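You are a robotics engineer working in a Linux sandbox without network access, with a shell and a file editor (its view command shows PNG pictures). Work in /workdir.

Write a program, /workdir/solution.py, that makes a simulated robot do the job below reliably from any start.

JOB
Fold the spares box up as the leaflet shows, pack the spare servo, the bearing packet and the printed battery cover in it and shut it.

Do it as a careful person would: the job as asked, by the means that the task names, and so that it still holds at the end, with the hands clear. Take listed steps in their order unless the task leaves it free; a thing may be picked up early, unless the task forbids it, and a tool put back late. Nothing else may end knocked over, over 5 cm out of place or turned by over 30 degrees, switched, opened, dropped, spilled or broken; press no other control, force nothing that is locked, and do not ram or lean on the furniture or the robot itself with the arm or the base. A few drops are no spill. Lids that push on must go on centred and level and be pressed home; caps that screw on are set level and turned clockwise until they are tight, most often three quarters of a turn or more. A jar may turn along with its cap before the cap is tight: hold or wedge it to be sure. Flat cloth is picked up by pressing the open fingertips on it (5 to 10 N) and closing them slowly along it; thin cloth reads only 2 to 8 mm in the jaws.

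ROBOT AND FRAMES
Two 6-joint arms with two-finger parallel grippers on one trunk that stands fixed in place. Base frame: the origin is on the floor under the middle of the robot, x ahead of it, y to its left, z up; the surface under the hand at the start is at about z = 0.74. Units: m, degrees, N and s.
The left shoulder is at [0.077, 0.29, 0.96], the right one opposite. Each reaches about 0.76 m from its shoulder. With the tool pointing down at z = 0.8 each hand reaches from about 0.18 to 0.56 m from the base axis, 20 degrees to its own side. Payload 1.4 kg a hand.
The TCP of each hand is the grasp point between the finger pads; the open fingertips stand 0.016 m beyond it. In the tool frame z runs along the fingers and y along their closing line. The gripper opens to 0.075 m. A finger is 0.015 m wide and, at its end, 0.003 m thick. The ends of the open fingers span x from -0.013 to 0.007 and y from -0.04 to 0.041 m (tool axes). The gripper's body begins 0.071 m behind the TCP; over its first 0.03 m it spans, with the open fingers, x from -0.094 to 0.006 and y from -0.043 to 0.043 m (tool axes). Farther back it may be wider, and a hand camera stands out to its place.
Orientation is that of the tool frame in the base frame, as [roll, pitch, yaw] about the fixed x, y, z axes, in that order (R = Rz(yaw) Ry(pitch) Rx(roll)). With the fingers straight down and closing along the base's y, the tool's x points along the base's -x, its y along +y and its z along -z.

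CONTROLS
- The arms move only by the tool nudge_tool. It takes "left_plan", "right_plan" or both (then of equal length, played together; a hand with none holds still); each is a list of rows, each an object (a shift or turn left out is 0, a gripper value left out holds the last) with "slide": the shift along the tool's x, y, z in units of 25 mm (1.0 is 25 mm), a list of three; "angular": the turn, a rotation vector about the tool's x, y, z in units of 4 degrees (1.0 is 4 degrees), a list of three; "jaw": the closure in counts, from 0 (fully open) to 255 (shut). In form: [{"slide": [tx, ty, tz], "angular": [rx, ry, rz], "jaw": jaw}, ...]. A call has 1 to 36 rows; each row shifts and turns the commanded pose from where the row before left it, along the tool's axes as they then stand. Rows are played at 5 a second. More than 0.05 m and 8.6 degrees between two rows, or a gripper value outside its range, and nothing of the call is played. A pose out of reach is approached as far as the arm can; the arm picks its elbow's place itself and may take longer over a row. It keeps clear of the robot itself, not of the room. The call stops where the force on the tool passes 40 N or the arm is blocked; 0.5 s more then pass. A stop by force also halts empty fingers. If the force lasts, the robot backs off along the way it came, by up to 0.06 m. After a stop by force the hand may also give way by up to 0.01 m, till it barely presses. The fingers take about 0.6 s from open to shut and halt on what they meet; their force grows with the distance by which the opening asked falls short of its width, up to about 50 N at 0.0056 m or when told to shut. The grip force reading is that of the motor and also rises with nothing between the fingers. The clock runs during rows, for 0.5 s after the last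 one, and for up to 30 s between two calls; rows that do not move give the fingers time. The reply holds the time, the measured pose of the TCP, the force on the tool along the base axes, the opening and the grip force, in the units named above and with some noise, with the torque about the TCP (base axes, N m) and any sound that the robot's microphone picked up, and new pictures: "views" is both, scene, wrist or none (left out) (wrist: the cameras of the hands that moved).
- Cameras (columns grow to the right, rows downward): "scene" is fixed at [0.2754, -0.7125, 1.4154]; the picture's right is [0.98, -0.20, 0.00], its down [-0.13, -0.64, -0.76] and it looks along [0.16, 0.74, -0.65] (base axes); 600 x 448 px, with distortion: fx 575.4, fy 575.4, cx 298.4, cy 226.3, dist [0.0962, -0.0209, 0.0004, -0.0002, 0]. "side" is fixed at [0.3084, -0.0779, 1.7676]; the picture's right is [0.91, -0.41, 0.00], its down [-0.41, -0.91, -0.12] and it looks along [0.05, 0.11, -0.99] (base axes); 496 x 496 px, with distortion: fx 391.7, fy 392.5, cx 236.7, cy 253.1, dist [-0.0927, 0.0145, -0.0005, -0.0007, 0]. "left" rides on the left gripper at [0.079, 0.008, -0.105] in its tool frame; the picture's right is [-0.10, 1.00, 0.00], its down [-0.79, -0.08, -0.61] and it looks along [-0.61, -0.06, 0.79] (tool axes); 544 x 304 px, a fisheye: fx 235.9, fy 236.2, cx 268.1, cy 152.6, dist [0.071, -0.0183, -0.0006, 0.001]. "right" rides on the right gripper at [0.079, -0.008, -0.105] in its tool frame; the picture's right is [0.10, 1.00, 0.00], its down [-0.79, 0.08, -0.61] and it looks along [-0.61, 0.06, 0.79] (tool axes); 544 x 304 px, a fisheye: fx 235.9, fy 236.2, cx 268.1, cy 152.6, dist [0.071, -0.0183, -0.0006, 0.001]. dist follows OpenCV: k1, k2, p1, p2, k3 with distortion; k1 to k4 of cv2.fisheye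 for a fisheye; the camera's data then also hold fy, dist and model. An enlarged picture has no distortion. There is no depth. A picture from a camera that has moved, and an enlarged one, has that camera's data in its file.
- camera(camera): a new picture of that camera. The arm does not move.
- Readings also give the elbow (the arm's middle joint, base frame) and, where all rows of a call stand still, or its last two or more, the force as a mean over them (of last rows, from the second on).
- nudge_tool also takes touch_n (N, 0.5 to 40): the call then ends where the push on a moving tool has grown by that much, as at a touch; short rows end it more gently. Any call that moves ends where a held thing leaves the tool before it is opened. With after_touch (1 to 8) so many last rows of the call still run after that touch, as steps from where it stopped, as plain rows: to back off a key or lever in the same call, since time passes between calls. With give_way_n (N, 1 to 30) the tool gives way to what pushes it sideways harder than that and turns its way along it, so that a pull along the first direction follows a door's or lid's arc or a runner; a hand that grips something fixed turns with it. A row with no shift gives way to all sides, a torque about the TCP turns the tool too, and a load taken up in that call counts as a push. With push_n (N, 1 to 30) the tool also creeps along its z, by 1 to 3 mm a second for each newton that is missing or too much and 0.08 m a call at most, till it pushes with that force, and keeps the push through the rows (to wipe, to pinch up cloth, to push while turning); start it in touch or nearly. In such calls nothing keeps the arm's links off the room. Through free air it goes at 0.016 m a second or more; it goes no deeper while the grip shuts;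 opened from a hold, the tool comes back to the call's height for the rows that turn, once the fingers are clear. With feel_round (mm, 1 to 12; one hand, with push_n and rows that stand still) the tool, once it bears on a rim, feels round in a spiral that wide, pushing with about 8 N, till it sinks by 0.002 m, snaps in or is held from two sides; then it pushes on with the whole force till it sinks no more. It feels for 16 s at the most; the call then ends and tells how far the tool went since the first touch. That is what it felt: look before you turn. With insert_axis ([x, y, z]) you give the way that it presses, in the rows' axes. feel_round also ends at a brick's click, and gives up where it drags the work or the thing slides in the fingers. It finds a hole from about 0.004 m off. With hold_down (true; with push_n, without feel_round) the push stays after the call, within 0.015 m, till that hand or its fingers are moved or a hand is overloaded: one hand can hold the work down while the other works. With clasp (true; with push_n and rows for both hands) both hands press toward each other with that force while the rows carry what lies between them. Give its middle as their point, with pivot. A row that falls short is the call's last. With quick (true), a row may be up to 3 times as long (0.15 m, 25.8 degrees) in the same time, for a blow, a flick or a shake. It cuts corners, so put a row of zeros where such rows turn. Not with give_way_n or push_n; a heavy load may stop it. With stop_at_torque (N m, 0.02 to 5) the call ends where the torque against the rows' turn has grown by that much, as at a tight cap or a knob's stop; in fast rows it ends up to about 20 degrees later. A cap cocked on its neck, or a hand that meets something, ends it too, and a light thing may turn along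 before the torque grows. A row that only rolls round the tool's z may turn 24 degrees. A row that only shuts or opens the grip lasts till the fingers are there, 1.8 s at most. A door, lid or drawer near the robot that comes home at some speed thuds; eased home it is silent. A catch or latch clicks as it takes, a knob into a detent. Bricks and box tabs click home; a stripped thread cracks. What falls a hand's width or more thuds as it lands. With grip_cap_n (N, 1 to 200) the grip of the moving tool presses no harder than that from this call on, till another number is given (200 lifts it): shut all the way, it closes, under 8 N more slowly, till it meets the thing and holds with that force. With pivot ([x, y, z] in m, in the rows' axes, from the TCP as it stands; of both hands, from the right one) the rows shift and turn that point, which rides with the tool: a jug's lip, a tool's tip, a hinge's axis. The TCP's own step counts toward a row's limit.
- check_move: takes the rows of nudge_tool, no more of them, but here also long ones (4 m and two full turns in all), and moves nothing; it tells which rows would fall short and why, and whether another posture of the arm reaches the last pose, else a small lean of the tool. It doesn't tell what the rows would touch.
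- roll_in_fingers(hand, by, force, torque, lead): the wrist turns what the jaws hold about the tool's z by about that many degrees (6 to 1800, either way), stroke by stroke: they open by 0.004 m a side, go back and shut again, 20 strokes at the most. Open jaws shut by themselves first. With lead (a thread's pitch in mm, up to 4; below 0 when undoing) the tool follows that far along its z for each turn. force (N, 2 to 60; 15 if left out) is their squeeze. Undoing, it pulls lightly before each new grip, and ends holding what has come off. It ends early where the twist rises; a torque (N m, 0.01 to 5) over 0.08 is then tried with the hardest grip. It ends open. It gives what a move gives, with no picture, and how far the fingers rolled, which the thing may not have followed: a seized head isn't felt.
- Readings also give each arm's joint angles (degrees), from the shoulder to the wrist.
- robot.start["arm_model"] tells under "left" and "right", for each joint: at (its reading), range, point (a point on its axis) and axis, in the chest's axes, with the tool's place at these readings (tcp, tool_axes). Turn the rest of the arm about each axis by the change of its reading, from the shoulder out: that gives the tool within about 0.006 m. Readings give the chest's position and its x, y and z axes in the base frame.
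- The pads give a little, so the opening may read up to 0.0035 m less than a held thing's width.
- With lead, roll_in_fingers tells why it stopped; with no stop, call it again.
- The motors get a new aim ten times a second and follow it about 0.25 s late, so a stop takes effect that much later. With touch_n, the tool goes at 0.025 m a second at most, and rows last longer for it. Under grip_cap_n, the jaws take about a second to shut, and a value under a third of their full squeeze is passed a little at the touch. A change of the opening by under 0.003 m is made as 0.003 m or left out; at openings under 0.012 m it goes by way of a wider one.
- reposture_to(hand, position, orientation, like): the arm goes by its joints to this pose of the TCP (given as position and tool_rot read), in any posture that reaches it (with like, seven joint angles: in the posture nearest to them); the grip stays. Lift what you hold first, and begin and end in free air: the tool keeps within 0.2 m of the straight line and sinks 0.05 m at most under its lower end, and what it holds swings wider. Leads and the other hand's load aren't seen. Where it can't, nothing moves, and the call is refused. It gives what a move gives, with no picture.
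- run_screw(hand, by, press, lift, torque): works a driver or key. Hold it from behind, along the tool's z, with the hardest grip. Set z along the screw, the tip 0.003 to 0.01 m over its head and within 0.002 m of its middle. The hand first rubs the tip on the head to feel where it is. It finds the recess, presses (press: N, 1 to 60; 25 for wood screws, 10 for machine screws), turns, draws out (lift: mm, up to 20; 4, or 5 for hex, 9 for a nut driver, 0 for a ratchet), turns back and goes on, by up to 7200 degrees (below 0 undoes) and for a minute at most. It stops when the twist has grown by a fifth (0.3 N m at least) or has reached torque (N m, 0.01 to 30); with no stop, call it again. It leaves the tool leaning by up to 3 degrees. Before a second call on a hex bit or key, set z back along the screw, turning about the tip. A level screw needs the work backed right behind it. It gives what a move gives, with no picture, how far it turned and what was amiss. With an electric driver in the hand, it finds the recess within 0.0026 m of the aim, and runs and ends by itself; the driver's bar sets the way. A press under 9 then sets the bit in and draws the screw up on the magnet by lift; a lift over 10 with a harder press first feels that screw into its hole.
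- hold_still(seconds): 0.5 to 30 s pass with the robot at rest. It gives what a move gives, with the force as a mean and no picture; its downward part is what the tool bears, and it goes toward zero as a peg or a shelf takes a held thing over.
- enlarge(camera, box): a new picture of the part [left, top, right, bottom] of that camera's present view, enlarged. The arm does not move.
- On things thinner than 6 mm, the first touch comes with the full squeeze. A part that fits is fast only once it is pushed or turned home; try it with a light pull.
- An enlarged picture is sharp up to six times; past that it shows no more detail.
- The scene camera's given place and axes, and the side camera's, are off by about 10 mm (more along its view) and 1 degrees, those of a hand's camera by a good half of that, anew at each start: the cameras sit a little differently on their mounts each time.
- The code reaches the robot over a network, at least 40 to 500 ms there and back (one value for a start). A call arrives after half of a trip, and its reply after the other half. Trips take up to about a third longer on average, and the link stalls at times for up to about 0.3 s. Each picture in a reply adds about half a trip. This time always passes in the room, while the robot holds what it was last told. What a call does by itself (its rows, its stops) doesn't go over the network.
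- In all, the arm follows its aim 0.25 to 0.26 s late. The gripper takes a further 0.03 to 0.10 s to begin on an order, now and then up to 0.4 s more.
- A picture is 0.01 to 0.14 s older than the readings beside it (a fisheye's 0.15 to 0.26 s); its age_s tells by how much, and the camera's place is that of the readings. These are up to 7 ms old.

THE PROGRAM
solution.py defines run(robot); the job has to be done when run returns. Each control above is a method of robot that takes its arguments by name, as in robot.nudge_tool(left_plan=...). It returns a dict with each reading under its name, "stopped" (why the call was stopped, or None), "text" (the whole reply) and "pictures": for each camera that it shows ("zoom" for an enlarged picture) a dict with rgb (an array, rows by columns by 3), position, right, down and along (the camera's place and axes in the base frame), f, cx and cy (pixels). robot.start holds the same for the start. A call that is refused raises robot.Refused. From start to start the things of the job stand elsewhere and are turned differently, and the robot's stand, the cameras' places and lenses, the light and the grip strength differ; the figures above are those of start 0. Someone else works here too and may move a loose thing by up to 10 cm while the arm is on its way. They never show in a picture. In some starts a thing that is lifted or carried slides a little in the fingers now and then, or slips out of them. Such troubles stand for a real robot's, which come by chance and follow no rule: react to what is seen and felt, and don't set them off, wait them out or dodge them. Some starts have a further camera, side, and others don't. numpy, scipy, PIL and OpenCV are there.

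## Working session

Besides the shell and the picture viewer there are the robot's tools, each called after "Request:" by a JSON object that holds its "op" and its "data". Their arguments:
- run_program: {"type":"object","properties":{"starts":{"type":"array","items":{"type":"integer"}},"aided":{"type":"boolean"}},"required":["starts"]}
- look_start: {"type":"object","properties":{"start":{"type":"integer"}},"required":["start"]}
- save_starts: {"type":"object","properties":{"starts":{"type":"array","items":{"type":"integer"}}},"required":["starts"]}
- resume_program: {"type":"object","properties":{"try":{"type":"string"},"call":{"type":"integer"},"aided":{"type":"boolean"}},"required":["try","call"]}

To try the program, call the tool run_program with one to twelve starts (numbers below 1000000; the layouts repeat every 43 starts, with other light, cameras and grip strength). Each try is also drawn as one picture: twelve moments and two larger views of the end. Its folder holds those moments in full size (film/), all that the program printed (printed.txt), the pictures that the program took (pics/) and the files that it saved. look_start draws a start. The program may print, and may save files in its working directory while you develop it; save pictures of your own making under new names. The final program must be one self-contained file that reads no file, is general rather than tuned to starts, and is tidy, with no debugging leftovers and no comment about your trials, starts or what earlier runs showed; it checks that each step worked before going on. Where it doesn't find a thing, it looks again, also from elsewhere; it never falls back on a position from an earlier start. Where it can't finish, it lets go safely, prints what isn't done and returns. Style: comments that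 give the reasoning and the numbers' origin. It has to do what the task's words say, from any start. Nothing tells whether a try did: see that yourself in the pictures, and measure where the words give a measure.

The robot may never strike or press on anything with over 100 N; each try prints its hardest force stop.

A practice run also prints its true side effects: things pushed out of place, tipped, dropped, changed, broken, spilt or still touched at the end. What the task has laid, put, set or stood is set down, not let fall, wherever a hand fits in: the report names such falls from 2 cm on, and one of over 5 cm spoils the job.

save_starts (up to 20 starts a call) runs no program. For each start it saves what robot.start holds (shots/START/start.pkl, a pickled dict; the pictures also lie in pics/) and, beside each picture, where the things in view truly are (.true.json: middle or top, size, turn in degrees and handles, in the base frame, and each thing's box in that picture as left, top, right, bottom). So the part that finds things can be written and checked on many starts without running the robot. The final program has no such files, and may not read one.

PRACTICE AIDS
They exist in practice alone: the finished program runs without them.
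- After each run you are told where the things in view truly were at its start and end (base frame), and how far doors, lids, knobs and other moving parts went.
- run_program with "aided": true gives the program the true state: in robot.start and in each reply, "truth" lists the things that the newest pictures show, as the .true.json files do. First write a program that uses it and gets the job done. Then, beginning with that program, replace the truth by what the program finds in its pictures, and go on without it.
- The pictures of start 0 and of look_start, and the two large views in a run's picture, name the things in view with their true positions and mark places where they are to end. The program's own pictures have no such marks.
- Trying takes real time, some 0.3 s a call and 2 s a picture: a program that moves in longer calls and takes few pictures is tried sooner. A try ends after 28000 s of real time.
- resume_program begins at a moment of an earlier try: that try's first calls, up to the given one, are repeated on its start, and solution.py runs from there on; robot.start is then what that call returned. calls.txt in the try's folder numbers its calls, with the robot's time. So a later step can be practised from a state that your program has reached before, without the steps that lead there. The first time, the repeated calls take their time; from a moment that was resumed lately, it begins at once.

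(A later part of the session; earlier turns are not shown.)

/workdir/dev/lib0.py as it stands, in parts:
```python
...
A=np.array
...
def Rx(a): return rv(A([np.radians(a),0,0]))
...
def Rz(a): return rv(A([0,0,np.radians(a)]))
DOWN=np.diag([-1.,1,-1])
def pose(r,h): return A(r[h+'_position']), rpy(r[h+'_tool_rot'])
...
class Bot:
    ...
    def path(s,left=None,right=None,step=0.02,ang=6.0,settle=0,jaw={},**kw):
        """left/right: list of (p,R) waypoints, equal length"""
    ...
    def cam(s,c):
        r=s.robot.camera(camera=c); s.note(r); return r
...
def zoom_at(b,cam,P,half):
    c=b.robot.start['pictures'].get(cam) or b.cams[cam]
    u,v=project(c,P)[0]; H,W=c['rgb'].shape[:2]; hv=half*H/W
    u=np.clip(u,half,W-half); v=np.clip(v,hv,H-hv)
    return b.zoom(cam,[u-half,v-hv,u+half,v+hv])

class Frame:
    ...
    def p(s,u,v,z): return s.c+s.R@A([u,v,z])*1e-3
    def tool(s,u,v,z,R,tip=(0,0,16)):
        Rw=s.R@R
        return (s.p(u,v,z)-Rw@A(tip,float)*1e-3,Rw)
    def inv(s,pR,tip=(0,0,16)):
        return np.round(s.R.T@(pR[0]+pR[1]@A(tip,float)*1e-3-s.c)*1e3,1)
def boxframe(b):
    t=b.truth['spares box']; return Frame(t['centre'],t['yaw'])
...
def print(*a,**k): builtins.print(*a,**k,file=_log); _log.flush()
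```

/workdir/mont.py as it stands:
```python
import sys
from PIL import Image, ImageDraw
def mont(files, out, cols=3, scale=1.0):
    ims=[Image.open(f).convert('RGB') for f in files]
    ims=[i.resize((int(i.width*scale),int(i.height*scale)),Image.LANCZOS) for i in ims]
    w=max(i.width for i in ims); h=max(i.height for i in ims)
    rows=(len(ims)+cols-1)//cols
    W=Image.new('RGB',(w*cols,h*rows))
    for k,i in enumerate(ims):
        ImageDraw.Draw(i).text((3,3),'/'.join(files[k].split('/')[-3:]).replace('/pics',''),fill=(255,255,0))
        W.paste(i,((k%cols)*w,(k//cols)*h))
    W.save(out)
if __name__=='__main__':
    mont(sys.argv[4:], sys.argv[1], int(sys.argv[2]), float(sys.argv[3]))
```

```bash
cd /workdir; cat runs/015_start0/log.txt
```

```text
rock -4 rate 2 -0.0
   landed [   0.6 -145.4    0.8] [-70.5   1. ] 74.9 [-1.6, 0.0, 14.7] 0.0 ANG -0.0
   squeeze [  -0.  -143.8    0.9] [-73.4   0.9] 70.4 [-1.1, -1.5, 15.7] 5.6 ANG 0.0
   rock -4 [  -0.3 -143.2    3.9] [-76.7   1.2] 66.6 [-3.7, -2.5, 10.4] 12.4 ANG 2.9
   opened [  -0.1 -149.8    4.9] [-75.3   1.1] 74.6 [-0.6, -4.8, 15.5] 0.1 ANG 1.2
rock -6 rate 2 1.2
   landed [   3.2 -144.7    0.8] [-70.1   0.6] 74.6 [-2.6, -3.8, 15.0] 0.0 ANG 1.2
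   squeeze [   3.2 -142.3    1.2] [-71.9   0.8] 70.4 [-1.5, -3.3, 14.1] 10.5 ANG 1.5
   rock -6 [   4.  -142.6    7.1] [-72.7   1.2] 70.1 [-1.7, -4.9, 14.4] 9.7 ANG 7.0
   opened [   4.  -146.3    8.5] [-72.1   1.5] 74.6 [-0.9, -5.3, 15.7] 0.0 ANG 0.4
rock -9 rate 2 0.4
   landed [   1.7 -144.6    1. ] [-70.    0.8] 74.6 [-3.5, -4.9, 16.8] 0.0 ANG 0.4
   squeeze [   1.8 -141.8    1.2] [-71.7   0.8] 70.1 [-2.4, -4.5, 16.1] 10.5 ANG 0.4
   rock -9 [   2.5 -141.9   11.5] [-72.7   2. ] 69.8 [-1.5, -4.0, 13.1] 9.0 ANG 10.2
   opened [   2.4 -145.6   13.1] [-71.8   1.9] 74.6 [-1.0, -4.9, 13.9] 0.1 ANG 0.1
rock -12 rate 2 0.1
   landed [   2.5 -144.7    0.6] [-70.1   0.4] 74.6 [-3.4, -5.5, 17.1] 0.1 ANG 0.1
   squeeze [   2.5 -142.9    0.9] [-70.3   0.5] 72.6 [-2.4, -5.1, 16.2] 4.7 ANG 0.1
   rock -12 [   3.6 -127.1   11.8] [-72.3   2.3] 55.7 [-1.4, -3.3, 11.7] 0.1 ANG 0.9
   opened [   4.  -144.3   17.7] [-71.7   2.4] 74.2 [0.0, -3.1, 15.0] 0.0 ANG 0.9
rock -16 rate 4 0.9
   landed [   2.1 -144.     1. ] [-69.8   0.8] 74.2 [-3.5, -2.7, 16.2] 0.1 ANG 0.9
   squeeze [   2.1 -142.4    1. ] [-71.    0.8] 71.4 [-2.0, -4.6, 18.1] 10.0 ANG 0.8
   rock -16 [   3.4 -140.3   21.6] [-72.4   3. ] 70.4 [-1.7, -4.5, 15.1] 5.0 ANG 20.9
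   opened [   3.6 -143.9   23.6] [-72.1   3.2] 74.6 [-1.0, -2.5, 13.6] 0.0 ANG 3.7
rock -20 rate 4 3.7
   landed [   2.3 -144.5    0.9] [-69.9   0.7] 74.6 [-4.2, -4.1, 18.2] 0.0 ANG 3.7
   squeeze [   2.4 -141.6    1.2] [-70.2   0.8] 71.4 [-2.2, -5.2, 17.4] 9.3 ANG 5.0
   rock -20 [   4.1 -137.7   27.1] [-72.5   4. ] 69.1 [-0.4, -2.8, 12.4] 4.7 ANG 27.8
   opened [   3.9 -142.    29.5] [-72.4   4. ] 74.2 [-1.0, -2.8, 13.4] 0.0 ANG 8.2
```

```bash
cd /workdir; cat > dev/e13.py <<'EOF'
def run(robot):
    b=Bot(robot); b.cam('scene'); b.cams={'scene':b.r['pictures'].get('scene')} if 0 else {}
    r=b.cam('scene'); robot.start['pictures']=r['pictures']
    F=boxframe(b)
    RL=Rx(-35)@DOWN
    def ang(): return b.truth['spares box right side']['now']
    tipO=(0,-37.5,16)
    def rep(tag): print(tag,F.inv(pose(b.r,'right'),tipO),b.r['right_wrist_force'],'ANG',ang(),b.truth['spares box']['centre'],b.truth['spares box']['tilt'])
    RR=Rx(25)@DOWN
    b.path(left=[F.tool(0,40,15,RL)],right=F.tool(0,-155,30,RR,tipO),jaw={'left':255},settle=2)
    b.path(left=F.tool(0,40,-25,RL),right=F.tool(0,-152,-1,RR,tipO),step=0.004,settle=2); rep('low')
    b.path(right=F.tool(0,-128,3,RR,tipO),step=0.004,settle=1); rep('under')
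    b.path(right=F.tool(0,-122,15,RR,tipO),step=0.004,settle=1); rep('up')
    for v,z in ((-118,30),(-100,38),(-86,40),(-70,38),(-55,30),(-45,22),(-40,12)):
        b.path(right=F.tool(0,v,z,RR,tipO),step=0.008,settle=1); rep(f'push {v} {z}')
        if v==-70: zoom_at(b,'scene',F.p(0,-100,20),90)
        b.path(right=[F.tool(0,min(v,-86),max(z-10,30),RR,tipO),F.tool(0,-135,25,RR,tipO)],step=0.015,settle=1); rep('   released')
    robot.hold_still(seconds=20)
    zoom_at(b,'scene',F.p(0,-100,20),90); rep('later')
    robot.hold_still(seconds=30)
    zoom_at(b,'scene',F.p(0,-100,20),90); rep('later')
EOF
cat dev/lib0.py dev/e13.py > solution.py
```

```text
(no output)
```

Request:
{"op": "resume_program", "data": {"try": "015_start0", "call": 37, "aided": true}}

```text
start 0: the program ran to its end; ended at 172 s after 25 calls; force stops 0; side effects: spares box is still touched; picture: runs/016_start0/film.png
truly, at the start (base frame, m): spares box middle [0.364, -0.033, 0.741], turned -106.0 degrees; spare servo middle [0.254, 0.191, 0.75], turned -93.0 degrees; spares box inside top [0.365, -0.034, 0.742], turned -106.0 degrees; bearing packet middle [0.397, 0.179, 0.749], turned -88.0 degrees; printed battery cover middle [0.354, -0.241, 0.749], turned -85.0 degrees; spares box left front ear middle [0.31, 0.1, 0.741], turned to -0.0 degrees (shut 90.0, open 0.0); spares box left side middle [0.395, 0.075, 0.741], turned to -0.0 degrees (shut 90.0, open 0.0); spares box right side middle [0.332, -0.142, 0.741], turned to -0.0 degrees (shut 90.0, open 0.0); spares box right front ear middle [0.247, -0.117, 0.741], turned to -0.0 degrees (shut 90.0, open 0.0); spares box front wall middle [0.278, -0.009, 0.741], turned to -0.0 degrees (shut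 90.0, open 0.0); spares box wall top middle [0.25, 0.0, 0.741], turned to -0.0 degrees (shut 90.0, open 0.0); spares box inner wall middle [0.222, 0.008, 0.741], turned to -0.0 degrees (shut 90.0, open 0.0); spares box right back ear middle [0.417, -0.166, 0.741], turned to 0.0 degrees (shut 90.0, open 0.0); spares box left back ear middle [0.48, 0.05, 0.741], turned to 0.0 degrees (shut 90.0, open 0.0); spares box back wall middle [0.449, -0.058, 0.741], turned to -0.0 degrees (shut 90.0, open 0.0); orange plug middle [0.295, -0.312, 0.746], turned -90.0 degrees
truly, at the end (base frame, m): spares box middle [0.359, -0.043, 0.741], turned -106.0 degrees; spare servo middle [0.254, 0.191, 0.75], turned -93.0 degrees; spares box inside top [0.36, -0.043, 0.742], turned -106.0 degrees; bearing packet middle [0.397, 0.179, 0.749], turned -88.0 degrees; printed battery cover middle [0.354, -0.241, 0.749], turned -85.0 degrees; spares box right side middle [0.334, -0.13, 0.768], turned to 80.0 degrees (shut 90.0, open 0.0); spares box left side middle [0.39, 0.066, 0.741], turned to 0.1 degrees (shut 90.0, open 0.0); spares box right front ear middle [0.248, -0.106, 0.767], turned to -0.8 degrees (shut 90.0, open 0.0); spares box right back ear middle [0.419, -0.155, 0.767], turned to -0.6 degrees (shut 90.0, open 0.0); spares box front wall middle [0.273, -0.018, 0.741], turned to 0.0 degrees (shut 90.0, open 0.0); spares box back wall middle [0.445, -0.067, 0.741], turned to 0.0 degrees (shut 90.0, open 0.0); spares box left front ear middle [0.305, 0.09, 0.741], turned to 0.0 degrees (shut 90.0, open 0.0); spares box left back ear middle [0.475, 0.041, 0.741], turned to 0.2 degrees (shut 90.0, open 0.0); spares box wall top middle [0.245, -0.01, 0.741], turned to -0.0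 degrees (shut 90.0, open 0.0); spares box inner wall middle [0.217, -0.002, 0.741], turned to -0.0 degrees (shut 90.0, open 0.0); orange plug middle [0.295, -0.312, 0.746], turned -90.0 degrees
truly, parts that move: spares box left front ear turns from 90 (shut) to 0 (open) degrees: -0 at the start, -0 to -0 on the way, 0 at the end; spares box left side turns from 90 (shut) to 0 (open) degrees: -0 at the start, -0 to 0.1 on the way, 0.1 at the end; spares box right side turns from 90 (shut) to 0 (open) degrees: -0 at the start, -0 to 143.7 on the way, 80 at the end; spares box right front ear turns from 90 (shut) to 0 (open) degrees: -0 at the start, -11.3 to -0 on the way, -0.8 at the end; spares box front wall turns from 90 (shut) to 0 (open) degrees: -0 at the start, -0 to 0.1 on the way, 0 at the end; spares box wall top turns from 90 (shut) to 0 (open) degrees: -0 at the start, -0 to -0 on the way, -0 at the end; spares box inner wall turns from 90 (shut) to 0 (open) degrees: -0 at the start, -0 to -0 on the way, -0 at the end; spares box right back ear turns from 90 (shut) to 0 (open) degrees: 0 at the start, -11.3 to 0.2 on the way, -0.6 at the end
```

```bash
cd /workdir; d=$(ls -d runs/* | tail -1); echo $d; cat $d/log.txt; python3 mont.py /tmp/a.png 2 1 $(ls $d/pics/*_zoom.png | head -2)
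```

```text
runs/016_start0
low [   4.  -149.7    5.2] [0.7, 0.3, 0.9] ANG 8.2 [0.358, -0.041, 0.741] 0
under [  -2.3 -141.5    2.9] [-2.8, -4.9, 1.0] ANG 9.0 [0.358, -0.041, 0.741] 0
up [  -2.6 -140.8    7.6] [0.1, -4.5, -2.4] ANG 13.6 [0.358, -0.041, 0.741] 0
push -118 30 [  -2.2 -135.3   22.3] [-0.8, -3.2, -2.0] ANG 30.4 [0.358, -0.041, 0.741] 0
   released [  -2.4 -140.3   22.8] [0.1, -0.4, -2.1] ANG 26.6 [0.359, -0.041, 0.741] 0
push -100 38 [  -5.3 -128.    32.5] [-1.7, -6.9, 2.4] ANG 43.4 [0.359, -0.041, 0.741] 0
   released [  -4.1 -138.6   23.2] [1.5, 0.9, -1.2] ANG 28.9 [0.359, -0.041, 0.741] 0
push -86 40 [ -4.2 -96.2  40.2] [-3.4, -2.7, 0.3] ANG 84.4 [0.359, -0.041, 0.741] 0
   released [  -2.3 -136.3   24.8] [2.6, 1.7, -1.4] ANG 41.7 [0.359, -0.041, 0.741] 0
push -70 38 [ -2.  -79.8  40.1] [-1.7, -2.6, 0.0] ANG 108.1 [0.359, -0.041, 0.741] 0
   released [  -2.2 -136.1   25.2] [0.9, -0.4, 0.0] ANG 56.1 [0.359, -0.041, 0.741] 0
push -55 30 [ -3.5 -64.7  32.7] [-1.6, -2.4, 0.5] ANG 131.2 [0.359, -0.041, 0.741] 0
   released [  -1.8 -133.9   24.4] [2.2, 0.6, -0.4] ANG 67.7 [0.359, -0.041, 0.741] 0
push -45 22 [ -3.1 -64.   23.8] [-2.6, -5.5, 2.3] ANG 140.5 [0.359, -0.041, 0.741] 0
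   released [  -2.  -134.2   24.8] [1.6, 0.2, -0.3] ANG 75.2 [0.359, -0.041, 0.741] 0
push -40 12 [ -3.  -71.7  15.6] [-2.3, -9.0, 4.2] ANG 143.7 [0.359, -0.041, 0.741] 0
   released [  -1.9 -134.3   24.2] [2.0, 1.8, -1.2] ANG 80.1 [0.359, -0.041, 0.741] 0
later [  -1.9 -134.3   24.2] [2.0, 1.8, -1.2] ANG 80.1 [0.359, -0.042, 0.741] 0
later [  -1.9 -134.3   24.2] [2.0, 1.8, -1.2] ANG 80.1 [0.359, -0.043, 0.741] 0
```

View /tmp/a.png

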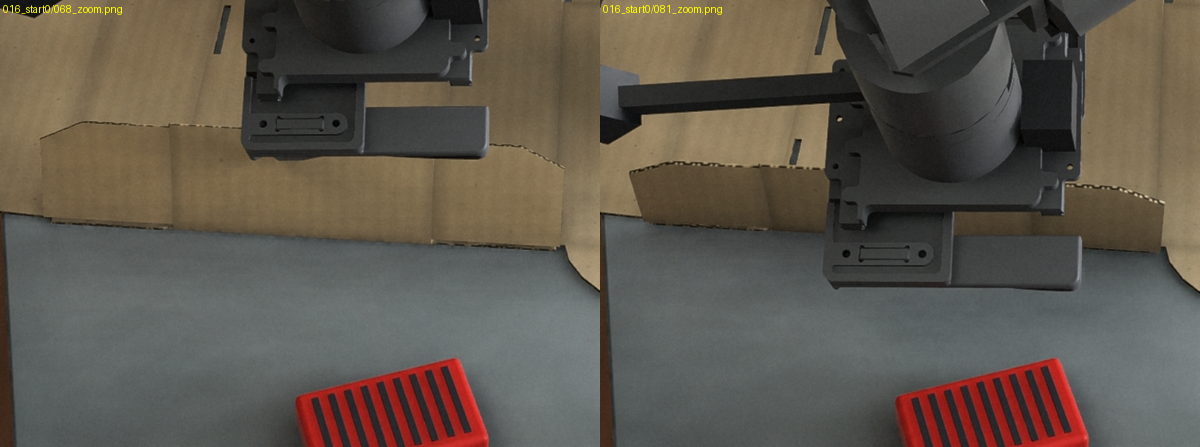

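```bash
cd /workdir
cat > dev/e14.py <<'EOF'
def run(robot):
    b=Bot(robot); F=boxframe(b)
    b.path(left=(A([0.25,0.42,1.05]),Rz(20)@DOWN),right=(A([0.25,-0.42,1.05]),Rz(-20)@DOWN),step=0.04)
    pics=[]
    for cam,half in (('side',42),('scene',60)):
      if cam in robot.start['pictures']:
        for u in (-130,-20,90,200):
            for v in (-70,70):
                r=zoom_at(b,cam,F.p(u,v,0),half); pics.append(r['pictures']['zoom'])
    pickle.dump((pics,b.truth),open('geo.pkl','wb'))
EOF
cat dev/lib0.py dev/e14.py > solution.py
python3 - <<'EOF'
exec(open('dev/lib0.py').read().split('import builtins')[0])
import glob,collections
acc=collections.defaultdict(list)
for i in range(20):
    seen={}
    for f in glob.glob(f'shots/{i}/pics/*.true.json'):
        for th in json.load(open(f))['things']: seen[th['name']]=th
    c=A(seen['spares box']['centre'][:2])
    try: d=A(seen['spares box left side']['centre'][:2])-seen['spares box right side']['centre'][:2]
    except: continue
    v=d/np.linalg.norm(d); u=A([v[1],-v[0]])
    for n,t in seen.items():
        if n.startswith('spares box '):
            for k in ('centre','pivot','top'):
                if k in t: e=A(t[k][:2])-c; acc[n,k].append([e@u*1e3,e@v*1e3])
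    print(i,'side' if glob.glob(f'shots/{i}/pics/*side.png') else '    ',c,round(np.degrees(np.arctan2(u[1],u[0])),1),[(n[:6],seen[n]['centre'][:2]) for n in ('white tray','orange plug','red plug') if n in seen])
for k in sorted(acc): print(k,len(acc[k]),np.round(np.mean(acc[k],0),1))
EOF
```

```text
0 side [ 0.364 -0.033] -16.2 [('orange', [0.295, -0.312])]
1 side [0.391 0.093] 0.5 [('orange', [0.295, -0.212]), ('red pl', [0.385, -0.212])]
2 side [0.308 0.034] -6.6 [('white ', [0.365, 0.355])]
3 side [0.349 0.038] 29.2 [('white ', [0.365, 0.405])]
4 side [ 0.331 -0.039] -12.0 [('red pl', [0.335, -0.312])]
5 side [ 0.477 -0.084] -6.3 [('white ', [0.515, 0.255])]
6 side [0.373 0.037] -1.3 [('white ', [0.465, 0.405]), ('orange', [0.345, -0.262])]
7 side [0.383 0.081] 2.5 [('white ', [0.365, 0.355])]
8 side [0.336 0.021] 32.1 []
9 side [0.466 0.041] -25.1 [('orange', [0.395, -0.262]), ('red pl', [0.485, -0.262])]
10 side [ 0.414 -0.074] 18.9 [('white ', [0.415, 0.305])]
11 side [0.369 0.061] 28.6 [('orange', [0.345, -0.262]), ('red pl', [0.435, -0.262])]
12 side [0.367 0.016] 17.0 []
13 side [ 0.373 -0.063] -31.7 [('orange', [0.295, -0.362]), ('red pl', [0.385, -0.362])]
14 side [0.328 0.016] -21.2 [('white ', [0.415, 0.355])]
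15 side [ 0.38  -0.007] -22.8 [('white ', [0.365, 0.355])]
16 side [0.36  0.077] 6.3 [('orange', [0.295, -0.262])]
17 side [0.362 0.011] -28.3 []
18 side [0.339 0.016] -18.0 []
19 side [ 0.408 -0.087] 24.3 [('red pl', [0.385, -0.362])]
('spares box back wall', 'centre') 18 [89.1  0. ]
('spares box back wall', 'pivot') 18 [61.9 -0. ]
('spares box front wall', 'centre') 20 [-89.3  -0.1]
('spares box front wall', 'pivot') 20 [-62.1   0. ]
('spares box inner wall', 'centre') 18 [-147.8   -0.1]
('spares box inner wall', 'pivot') 18 [-121.    -0.2]
('spares box inside', 'top') 20 [ 1.  -0.1]
('spares box left back ear', 'centre') 16 [ 88.4 112.8]
('spares box left back ear', 'pivot') 16 [ 59.7 113.4]
('spares box left front ear', 'centre') 19 [-89.1 112.8]
('spares box left front ear', 'pivot') 19 [-59.8 113.5]
('spares box left lid wing', 'centre') 6 [177.8 102.6]
('spares box left lid wing', 'pivot') 6 [175.   82.3]
('spares box left side', 'centre') 20 [ -0.1 113.1]
('spares box left side', 'pivot') 20 [-0.1 86. ]
('spares box lid', 'centre') 1 [174.3  -0.8]
('spares box lid', 'pivot') 1 [116.3  -1. ]
('spares box right back ear', 'centre') 17 [  88.6 -112.6]
('spares box right back ear', 'pivot') 17 [  59.6 -113.4]
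('spares box right front ear', 'centre') 19 [ -89.  -112.8]
('spares box right front ear', 'pivot') 19 [ -59.6 -113.5]
('spares box right lid wing', 'centre') 6 [ 177.9 -102.5]
('spares box right lid wing', 'pivot') 6 [175.  -82.4]
('spares box right side', 'centre') 20 [  -0.1 -113.1]
('spares box right side', 'pivot') 20 [  0.  -86.1]
('spares box wall top', 'centre') 19 [-118.6    0. ]
('spares box wall top', 'pivot') 19 [-116.1   -0.1]
```

Request:
{"op": "run_program", "data": {"starts": [1], "aided": true}}

```text
start 1: the program ran to its end; ended at 3 s after 17 calls; force stops 0; side effects: none; picture: runs/017_start1/film.png
truly, at the start (base frame, m): spares box middle [0.391, 0.093, 0.741], turned -90.0 degrees; spare servo middle [0.327, 0.283, 0.75], turned -10.0 degrees; spares box inside top [0.392, 0.093, 0.742], turned -90.0 degrees; bearing packet middle [0.438, 0.278, 0.749], turned 166.0 degrees; printed battery cover middle [0.293, -0.112, 0.749], turned -59.0 degrees; spares box right front ear middle [0.303, -0.02, 0.741], turned to -0.0 degrees (shut 90.0, open 0.0); spares box right side middle [0.392, -0.02, 0.741], turned to -0.0 degrees (shut 90.0, open 0.0); spares box wall top middle [0.273, 0.092, 0.741], turned to -0.0 degrees (shut 90.0, open 0.0); spares box inner wall middle [0.244, 0.092, 0.741], turned to -0.0 degrees (shut 90.0, open 0.0); spares box front wall middle [0.302, 0.092, 0.741], turned to -0.0 degrees (shut 90.0, open 0.0); orange plug middle [0.295, -0.212, 0.746], turned -90.0 degrees; red plug middle [0.385, -0.212, 0.746], turned -90.0 degrees; spares box left front ear middle [0.301, 0.205, 0.741], turned to -0.0 degrees (shut 90.0, open 0.0); spares box right back ear middle [0.481, -0.019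, 0.741], turned to 0.0 degrees (shut 90.0, open 0.0); spares box left side middle [0.39, 0.206, 0.741], turned to -0.0 degrees (shut 90.0, open 0.0); spares box back wall middle [0.48, 0.094, 0.741], turned to -0.0 degrees (shut 90.0, open 0.0)
truly, at the end (base frame, m): spares box middle [0.391, 0.093, 0.741], turned -90.0 degrees; spare servo middle [0.327, 0.283, 0.75], turned -10.0 degrees; spares box inside top [0.392, 0.093, 0.742], turned -90.0 degrees; bearing packet middle [0.438, 0.278, 0.749], turned 166.0 degrees; printed battery cover middle [0.293, -0.112, 0.749], turned -59.0 degrees; yellow plug middle [0.25, -0.332, 0.746], turned -90.0 degrees; orange plug middle [0.295, -0.212, 0.746], turned -90.0 degrees; blue plug middle [0.34, -0.332, 0.746], turned -90.0 degrees; red plug middle [0.385, -0.212, 0.746], turned -90.0 degrees; spares box left front ear middle [0.301, 0.205, 0.741], turned to -0.0 degrees (shut 90.0, open 0.0); white tray middle [0.415, 0.455, 0.758], turned -90.0 degrees; spares box left side middle [0.39, 0.206, 0.741], turned to -0.0 degrees (shut 90.0, open 0.0); spares box right front ear middle [0.303, -0.02, 0.741], turned to -0.0 degrees (shut 90.0, open 0.0); spares box left back ear middle [0.479, 0.207, 0.741], turned to 0.0 degrees (shut 90.0, open 0.0); spares box wall top middle [0.273, 0.092, 0.741], turned to -0.0 degrees (shut 90.0, open 0.0); spares box front wall middle [0.302, 0.092, 0.741], turned to -0.0 degrees (shut 90.0, open 0.0)
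truly, parts that move: spares box right front ear turns from 90 (shut) to 0 (open) degrees: -0 at the start, -0 to -0 on the way, -0 at the end; spares box right side turns from 90 (shut) to 0 (open) degrees: -0 at the start, -0 to -0 on the way, -0 at the end; spares box wall top turns from 90 (shut) to 0 (open) degrees: -0 at the start, -0 to -0 on the way, -0 at the end; spares box inner wall turns from 90 (shut) to 0 (open) degrees: -0 at the start, -0 to -0 on the way, -0 at the end; spares box front wall turns from 90 (shut) to 0 (open) degrees: -0 at the start, -0 to -0 on the way, -0 at the end; spares box left front ear turns from 90 (shut) to 0 (open) degrees: -0 at the start, -0 to -0 on the way, -0 at the end; spares box right back ear turns from 90 (shut) to 0 (open) degrees: 0 at the start, 0 to 0 on the way, 0 at the end; spares box left side turns from 90 (shut) to 0 (open) degrees: -0 at the start, -0 to -0 on the way, -0 at the end
```

```bash
cd /workdir && ls && cat dev/lib0.py
```

```text
dev
mont.py
pics
runs
shots
solution.py
start0
import numpy as np, cv2, json, pickle
from scipy.spatial.transform import Rotation as Rot
np.set_printoptions(precision=4, suppress=True, linewidth=160)
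A=np.array
def rpy(r): return Rot.from_euler('xyz', r, degrees=True).as_matrix()
def rv(v): return Rot.from_rotvec(v).as_matrix()
def logR(R): return Rot.from_matrix(R).as_rotvec()
def Rx(a): return rv(A([np.radians(a),0,0]))
def Ry(a): return rv(A([0,np.radians(a),0]))
def Rz(a): return rv(A([0,0,np.radians(a)]))
DOWN=np.diag([-1.,1,-1])
def pose(r,h): return A(r[h+'_position']), rpy(r[h+'_tool_rot'])
def rows_between(p,R,p1,R1,n=None,step=0.03,ang=7.0):
    w=logR(R.T@R1)
    if n is None: n=max(1,int(np.ceil(max(np.linalg.norm(p1-p)/step,np.degrees(np.linalg.norm(w))/ang))))
    out=[]
    for k in range(n):
        Rk=R@rv(w*k/n)
        out.append({'slide':list(map(float,Rk.T@(p1-p)/n/0.025)),'angular':list(map(float,np.degrees(w)/n/4))})
    return out

class Kin:
    def __init__(s,m):
        idx=[0,1,3,4,5,6]
        s.at=A(m['at'])[idx]; s.rng=A(m['range'])[idx]
        s.pt=A(m['point'])[idx]+[0,0,0.96]; s.ax=A(m['axis'])[idx]
        s.ax/=np.linalg.norm(s.ax,axis=1)[:,None]
        s.p0=A(m['tcp'])+[0,0,0.96]; s.R0=Rot.from_matrix(A(m['tool_axes']).T).as_matrix()
    def fk(s,q,full=False):
        R=np.eye(3); t=np.zeros(3); pts=[];axs=[]
        for i in range(6):
            pts.append(R@s.pt[i]+t); axs.append(R@s.ax[i])
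            Ri=rv(s.ax[i]*np.radians(q[i]-s.at[i]))
            t=t+R@(s.pt[i]-Ri@s.pt[i]); R=R@Ri
        p=R@s.p0+t
        if full: return p,R@s.R0,A(pts),A(axs)
        return p,R@s.R0
    def jac(s,q):
        p,R,pts,axs=s.fk(q,True)
        return np.vstack([np.cross(axs,p-pts).T,axs.T])
    def ik(s,p,R,q=None,it=40):
        q=s.at.copy() if q is None else A(q,float)
        for _ in range(it):
            p1,R1,pts,axs=s.fk(q,True)
            e=np.r_[p-p1,0.2*logR(R@R1.T)]
            if np.linalg.norm(e)<1e-5: break
            J=np.vstack([np.cross(axs,p1-pts).T,0.2*axs.T])
            dq=np.degrees(np.linalg.solve(J.T@J+1e-4*np.eye(6),J.T@e))
            q=np.clip(q+dq*min(1,25/np.abs(dq).max()),s.rng[:,0],s.rng[:,1])
        return q,np.linalg.norm(e)
def q6(r,h): return A(r[h+'_joint angles'])[[0,1,3,4,5,6]]

class Bot:
    def __init__(s,robot,cmd=None):
        s.robot=robot; s.r=robot.start
        s.cmd=cmd or {h:pose(s.r,h) for h in ('left','right')}
        s.truth={}
        s.note(s.r)
    def note(s,r):
        for t in r.get('truth',[]) or []: s.truth[t['name']]=t
    def path(s,left=None,right=None,step=0.02,ang=6.0,settle=0,jaw={},**kw):
        """left/right: list of (p,R) waypoints, equal length"""
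        W={h:w for h,w in (('left',left),('right',right)) if w is not None}
        W={h:([w] if isinstance(w,tuple) else w) for h,w in W.items()}
        rows={h:[] for h in W}
        for k in range(len(next(iter(W.values())))):
            n=max(len(rows_between(*s.cmd[h],*W[h][k],step=step,ang=ang)) for h in W)
            for h in W:
                rows[h]+=rows_between(*s.cmd[h],*W[h][k],n=n); s.cmd[h]=(A(W[h][k][0],float),W[h][k][1])
        for h in W:
            rows[h]+=[{} for _ in range(settle)]
            if h in jaw: rows[h][0]['jaw']=jaw[h]
        N=len(next(iter(rows.values())))
        views=kw.pop('views','none')
        for a in range(0,N,36):
            k2=dict(kw)
            if a+36>=N and views!='none': k2['views']=views
            s.r=s.robot.nudge_tool(**{h+'_plan':rows[h][a:a+36] for h in W},**k2)
            s.note(s.r)
            ex=[l for l in s.r['text'].split('\n') if not l.startswith(('t:','left_','right_','chest','left joints','right joints','stops so far','stopped'))]
            if ex: print('NOTE',ex)
            if s.r['stopped']:
                print('STOPPED',s.r['stopped'])
                for h in ('left','right'): s.cmd[h]=pose(s.r,h)
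                break
        return s.r
    def show(s,tag,hands=('left','right')):
        for h in hands:
            p,R=pose(s.r,h); pc,Rc=s.cmd[h]
            print(f"{tag} t={s.r['t']} {h} p={p} lag_mm={np.round((pc-p)*1e3,1)} rlag={np.round(np.degrees(logR(Rc@R.T)),1)} F={s.r[h+'_wrist_force']} w={s.r[h+'_gripper_width']}")
    def cam(s,c):
        r=s.robot.camera(camera=c); s.note(r); return r
    def zoom(s,c,box):
        r=s.robot.enlarge(camera=c,box=[int(v) for v in box]); s.note(r); return r
    def angles(s,tag=''):
        print(tag,'ANG',{n.replace('spares box ',''):t['now'] for n,t in s.truth.items() if 'now' in t and abs(t['now'])>0.4}, s.truth['spares box']['centre'],s.truth['spares box']['yaw'],s.truth['spares box']['tilt'])

def project(c,P):
    P=np.atleast_2d(P); M=A([c['right'],c['down'],c['along']]); X=(P-c['position'])@M.T
    fx=c['f']; fy=c.get('fy',fx); d=c.get('dist')
    if c.get('model')=='fisheye':
        r=np.hypot(X[:,0],X[:,1]); th=np.arctan2(r,X[:,2]); t2=th*th
        s=th*(1+t2*(d[0]+t2*(d[1]+t2*(d[2]+t2*d[3]))))/np.maximum(r,1e-9)
        x,y=X[:,0]*s,X[:,1]*s
    else:
        x,y=X[:,0]/X[:,2],X[:,1]/X[:,2]
        if d is not None:
            r2=x*x+y*y; k=1+r2*(d[0]+r2*(d[1]+r2*d[4]))
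            x,y=x*k+2*d[2]*x*y+d[3]*(r2+2*x*x),y*k+d[2]*(r2+2*y*y)+2*d[3]*x*y
    return np.c_[fx*x+c['cx'],fy*y+c['cy']]
def zoom_at(b,cam,P,half):
    c=b.robot.start['pictures'].get(cam) or b.cams[cam]
    u,v=project(c,P)[0]; H,W=c['rgb'].shape[:2]; hv=half*H/W
    u=np.clip(u,half,W-half); v=np.clip(v,hv,H-hv)
    return b.zoom(cam,[u-half,v-hv,u+half,v+hv])

class Frame:
    def __init__(s,c,yaw): s.c=A([c[0],c[1],0.74]); s.R=Rz(yaw+90)
    def p(s,u,v,z): return s.c+s.R@A([u,v,z])*1e-3
    def tool(s,u,v,z,R,tip=(0,0,16)):
        Rw=s.R@R
        return (s.p(u,v,z)-Rw@A(tip,float)*1e-3,Rw)
    def inv(s,pR,tip=(0,0,16)):
        return np.round(s.R.T@(pR[0]+pR[1]@A(tip,float)*1e-3-s.c)*1e3,1)
def boxframe(b):
    t=b.truth['spares box']; return Frame(t['centre'],t['yaw'])
import builtins
_log=open('log.txt','a')
def print(*a,**k): builtins.print(*a,**k,file=_log); _log.flush()
```

```bash
cd /workdir && cat dev/e12.py && echo ------- && cat dev/e13.py && echo ------ && cat dev/e14.py && cat dev/tri.py && cat mont.py && ls runs runs/017_start1 runs/017_start1/pics
```

```text
def J(w): return int(round(255*(1-w/75.)))
def run(robot):
    b=Bot(robot); F=boxframe(b)
    def ang(): return b.truth['spares box right side']['now']
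    tipO=(0,-37.5,16); tipI=(0,37.5,16)
    def rep(tag):
        w=b.r['right_gripper_width']*500
        print('  ',tag,F.inv(pose(b.r,'right'),(0,-w,16)),F.inv(pose(b.r,'right'),(0,w,16))[1:],round(2*w,1),b.r['right_wrist_force'],b.r['right_finger_force'],'ANG',ang())
    b.path(right=F.tool(0,-146,20,DOWN,tipO),settle=2)
    depth=-22;cap=8
    for t,rate in ((-4,2),(-6,2),(-9,2),(-12,2),(-16,4),(-20,4),(-25,6),(-25,6)):
        F=boxframe(b); print('rock',t,'rate',rate,ang())
        b.path(right=[F.tool(0,-148,12,Rx(-0.5)@DOWN,tipO)],settle=1,jaw={'right':0})
        e=F.inv(pose(b.r,'right'),tipO)[1]+147
        b.path(right=[F.tool(0,-148-e,depth,Rx(-0.5)@DOWN,tipO)],step=0.005,settle=1); rep('landed')
        b.path(right=F.tool(0,-146-e,depth,Rx(-0.5)@DOWN,tipO),jaw={'right':J(56)},settle=6,grip_cap_n=cap); rep('squeeze')
        b.path(right=F.tool(0,-73-e,depth,Rx(t)@DOWN,tipI),ang=rate); rep(f'rock {t}')
        b.path(right=F.tool(0,-73-e,depth,Rx(t)@DOWN,tipI),jaw={'right':0},settle=3); rep('opened')
        b.path(right=F.tool(0,-78,12,Rx(t)@DOWN,tipI),settle=1)
        if ang()>6: break
-------
def run(robot):
    b=Bot(robot); b.cam('scene'); b.cams={'scene':b.r['pictures'].get('scene')} if 0 else {}
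    r=b.cam('scene'); robot.start['pictures']=r['pictures']
    F=boxframe(b)
    RL=Rx(-35)@DOWN
    def ang(): return b.truth['spares box right side']['now']
    tipO=(0,-37.5,16)
    def rep(tag): print(tag,F.inv(pose(b.r,'right'),tipO),b.r['right_wrist_force'],'ANG',ang(),b.truth['spares box']['centre'],b.truth['spares box']['tilt'])
    RR=Rx(25)@DOWN
    b.path(left=[F.tool(0,40,15,RL)],right=F.tool(0,-155,30,RR,tipO),jaw={'left':255},settle=2)
    b.path(left=F.tool(0,40,-25,RL),right=F.tool(0,-152,-1,RR,tipO),step=0.004,settle=2); rep('low')
    b.path(right=F.tool(0,-128,3,RR,tipO),step=0.004,settle=1); rep('under')
    b.path(right=F.tool(0,-122,15,RR,tipO),step=0.004,settle=1); rep('up')
    for v,z in ((-118,30),(-100,38),(-86,40),(-70,38),(-55,30),(-45,22),(-40,12)):
        b.path(right=F.tool(0,v,z,RR,tipO),step=0.008,settle=1); rep(f'push {v} {z}')
        if v==-70: zoom_at(b,'scene',F.p(0,-100,20),90)
        b.path(right=[F.tool(0,min(v,-86),max(z-10,30),RR,tipO),F.tool(0,-135,25,RR,tipO)],step=0.015,settle=1); rep('   released')
    robot.hold_still(seconds=20)
    zoom_at(b,'scene',F.p(0,-100,20),90); rep('later')
    robot.hold_still(seconds=30)
    zoom_at(b,'scene',F.p(0,-100,20),90); rep('later')
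------
def run(robot):
    b=Bot(robot); F=boxframe(b)
    b.path(left=(A([0.25,0.42,1.05]),Rz(20)@DOWN),right=(A([0.25,-0.42,1.05]),Rz(-20)@DOWN),step=0.04)
    pics=[]
    for cam,half in (('side',42),('scene',60)):
      if cam in robot.start['pictures']:
        for u in (-130,-20,90,200):
            for v in (-70,70):
                r=zoom_at(b,cam,F.p(u,v,0),half); pics.append(r['pictures']['zoom'])
    pickle.dump((pics,b.truth),open('geo.pkl','wb'))
exec(open('dev/lib0.py').read())
from PIL import Image
def topview(c,z,x0=0.0,x1=0.9,y0=-0.5,y1=0.5,res=0.0015):
    xs=np.arange(x1,x0,-res); ys=np.arange(y1,y0,-res)
    X,Y=np.meshgrid(xs,ys,indexing='ij'); uv=project(c,np.c_[X.ravel(),Y.ravel(),np.full(X.size,z)]).astype(np.float32).reshape(*X.shape,2)
    im=cv2.remap(c['rgb'],uv[...,0],uv[...,1],cv2.INTER_LINEAR)
    return im
if __name__=='__main__':
    out=[]
    for z in (0.74,0.80,0.86):
      row=[]
      for s,cn in ((0,'side'),(2,'scene'),(1,'scene')):
        c=pickle.load(open(f'shots/{s}/start.pkl','rb'))['pictures'][cn]
        im=topview(c,z,0,0.35,-0.45,0.45)
        im=(255*(im/255.)**0.6).astype(np.uint8)
        for x in (0.1,0.15,0.2): im[int((0.35-x)/0.0015),::4]=(255,0,0)
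        row.append(im)
      out.append(np.hstack(row))
    Image.fromarray(np.vstack(out)).save('/tmp/a.png')
import sys
from PIL import Image, ImageDraw
def mont(files, out, cols=3, scale=1.0):
    ims=[Image.open(f).convert('RGB') for f in files]
    ims=[i.resize((int(i.width*scale),int(i.height*scale)),Image.LANCZOS) for i in ims]
    w=max(i.width for i in ims); h=max(i.height for i in ims)
    rows=(len(ims)+cols-1)//cols
    W=Image.new('RGB',(w*cols,h*rows))
    for k,i in enumerate(ims):
        ImageDraw.Draw(i).text((3,3),'/'.join(files[k].split('/')[-3:]).replace('/pics',''),fill=(255,255,0))
        W.paste(i,((k%cols)*w,(k//cols)*h))
    W.save(out)
if __name__=='__main__':
    mont(sys.argv[4:], sys.argv[1], int(sys.argv[2]), float(sys.argv[3]))
runs:
002_start0
003_start6
004_start0
005_start0
006_start0
007_start0
008_start0
009_start0
010_start0
011_start0
012_start0
013_start0
014_start0
015_start0
016_start0
017_start1

runs/017_start1:
calls.txt
film
film.png
geo.pkl
log.txt
pics
printed.txt
solution.py

runs/017_start1/pics:
000_left.json
000_left.png
000_right.json
000_right.png
000_scene.json
000_scene.png
000_side.json
000_side.png
002_zoom.json
002_zoom.png
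003_zoom.json
003_zoom.png
004_zoom.json
004_zoom.png
005_zoom.json
005_zoom.png
006_zoom.json
006_zoom.png
007_zoom.json
007_zoom.png
008_zoom.json
008_zoom.png
009_zoom.json
009_zoom.png
010_zoom.json
010_zoom.png
011_zoom.json
011_zoom.png
012_zoom.json
012_zoom.png
013_zoom.json
013_zoom.png
014_zoom.json
014_zoom.png
015_zoom.json
015_zoom.png
016_zoom.json
016_zoom.png
017_zoom.json
017_zoom.png
```

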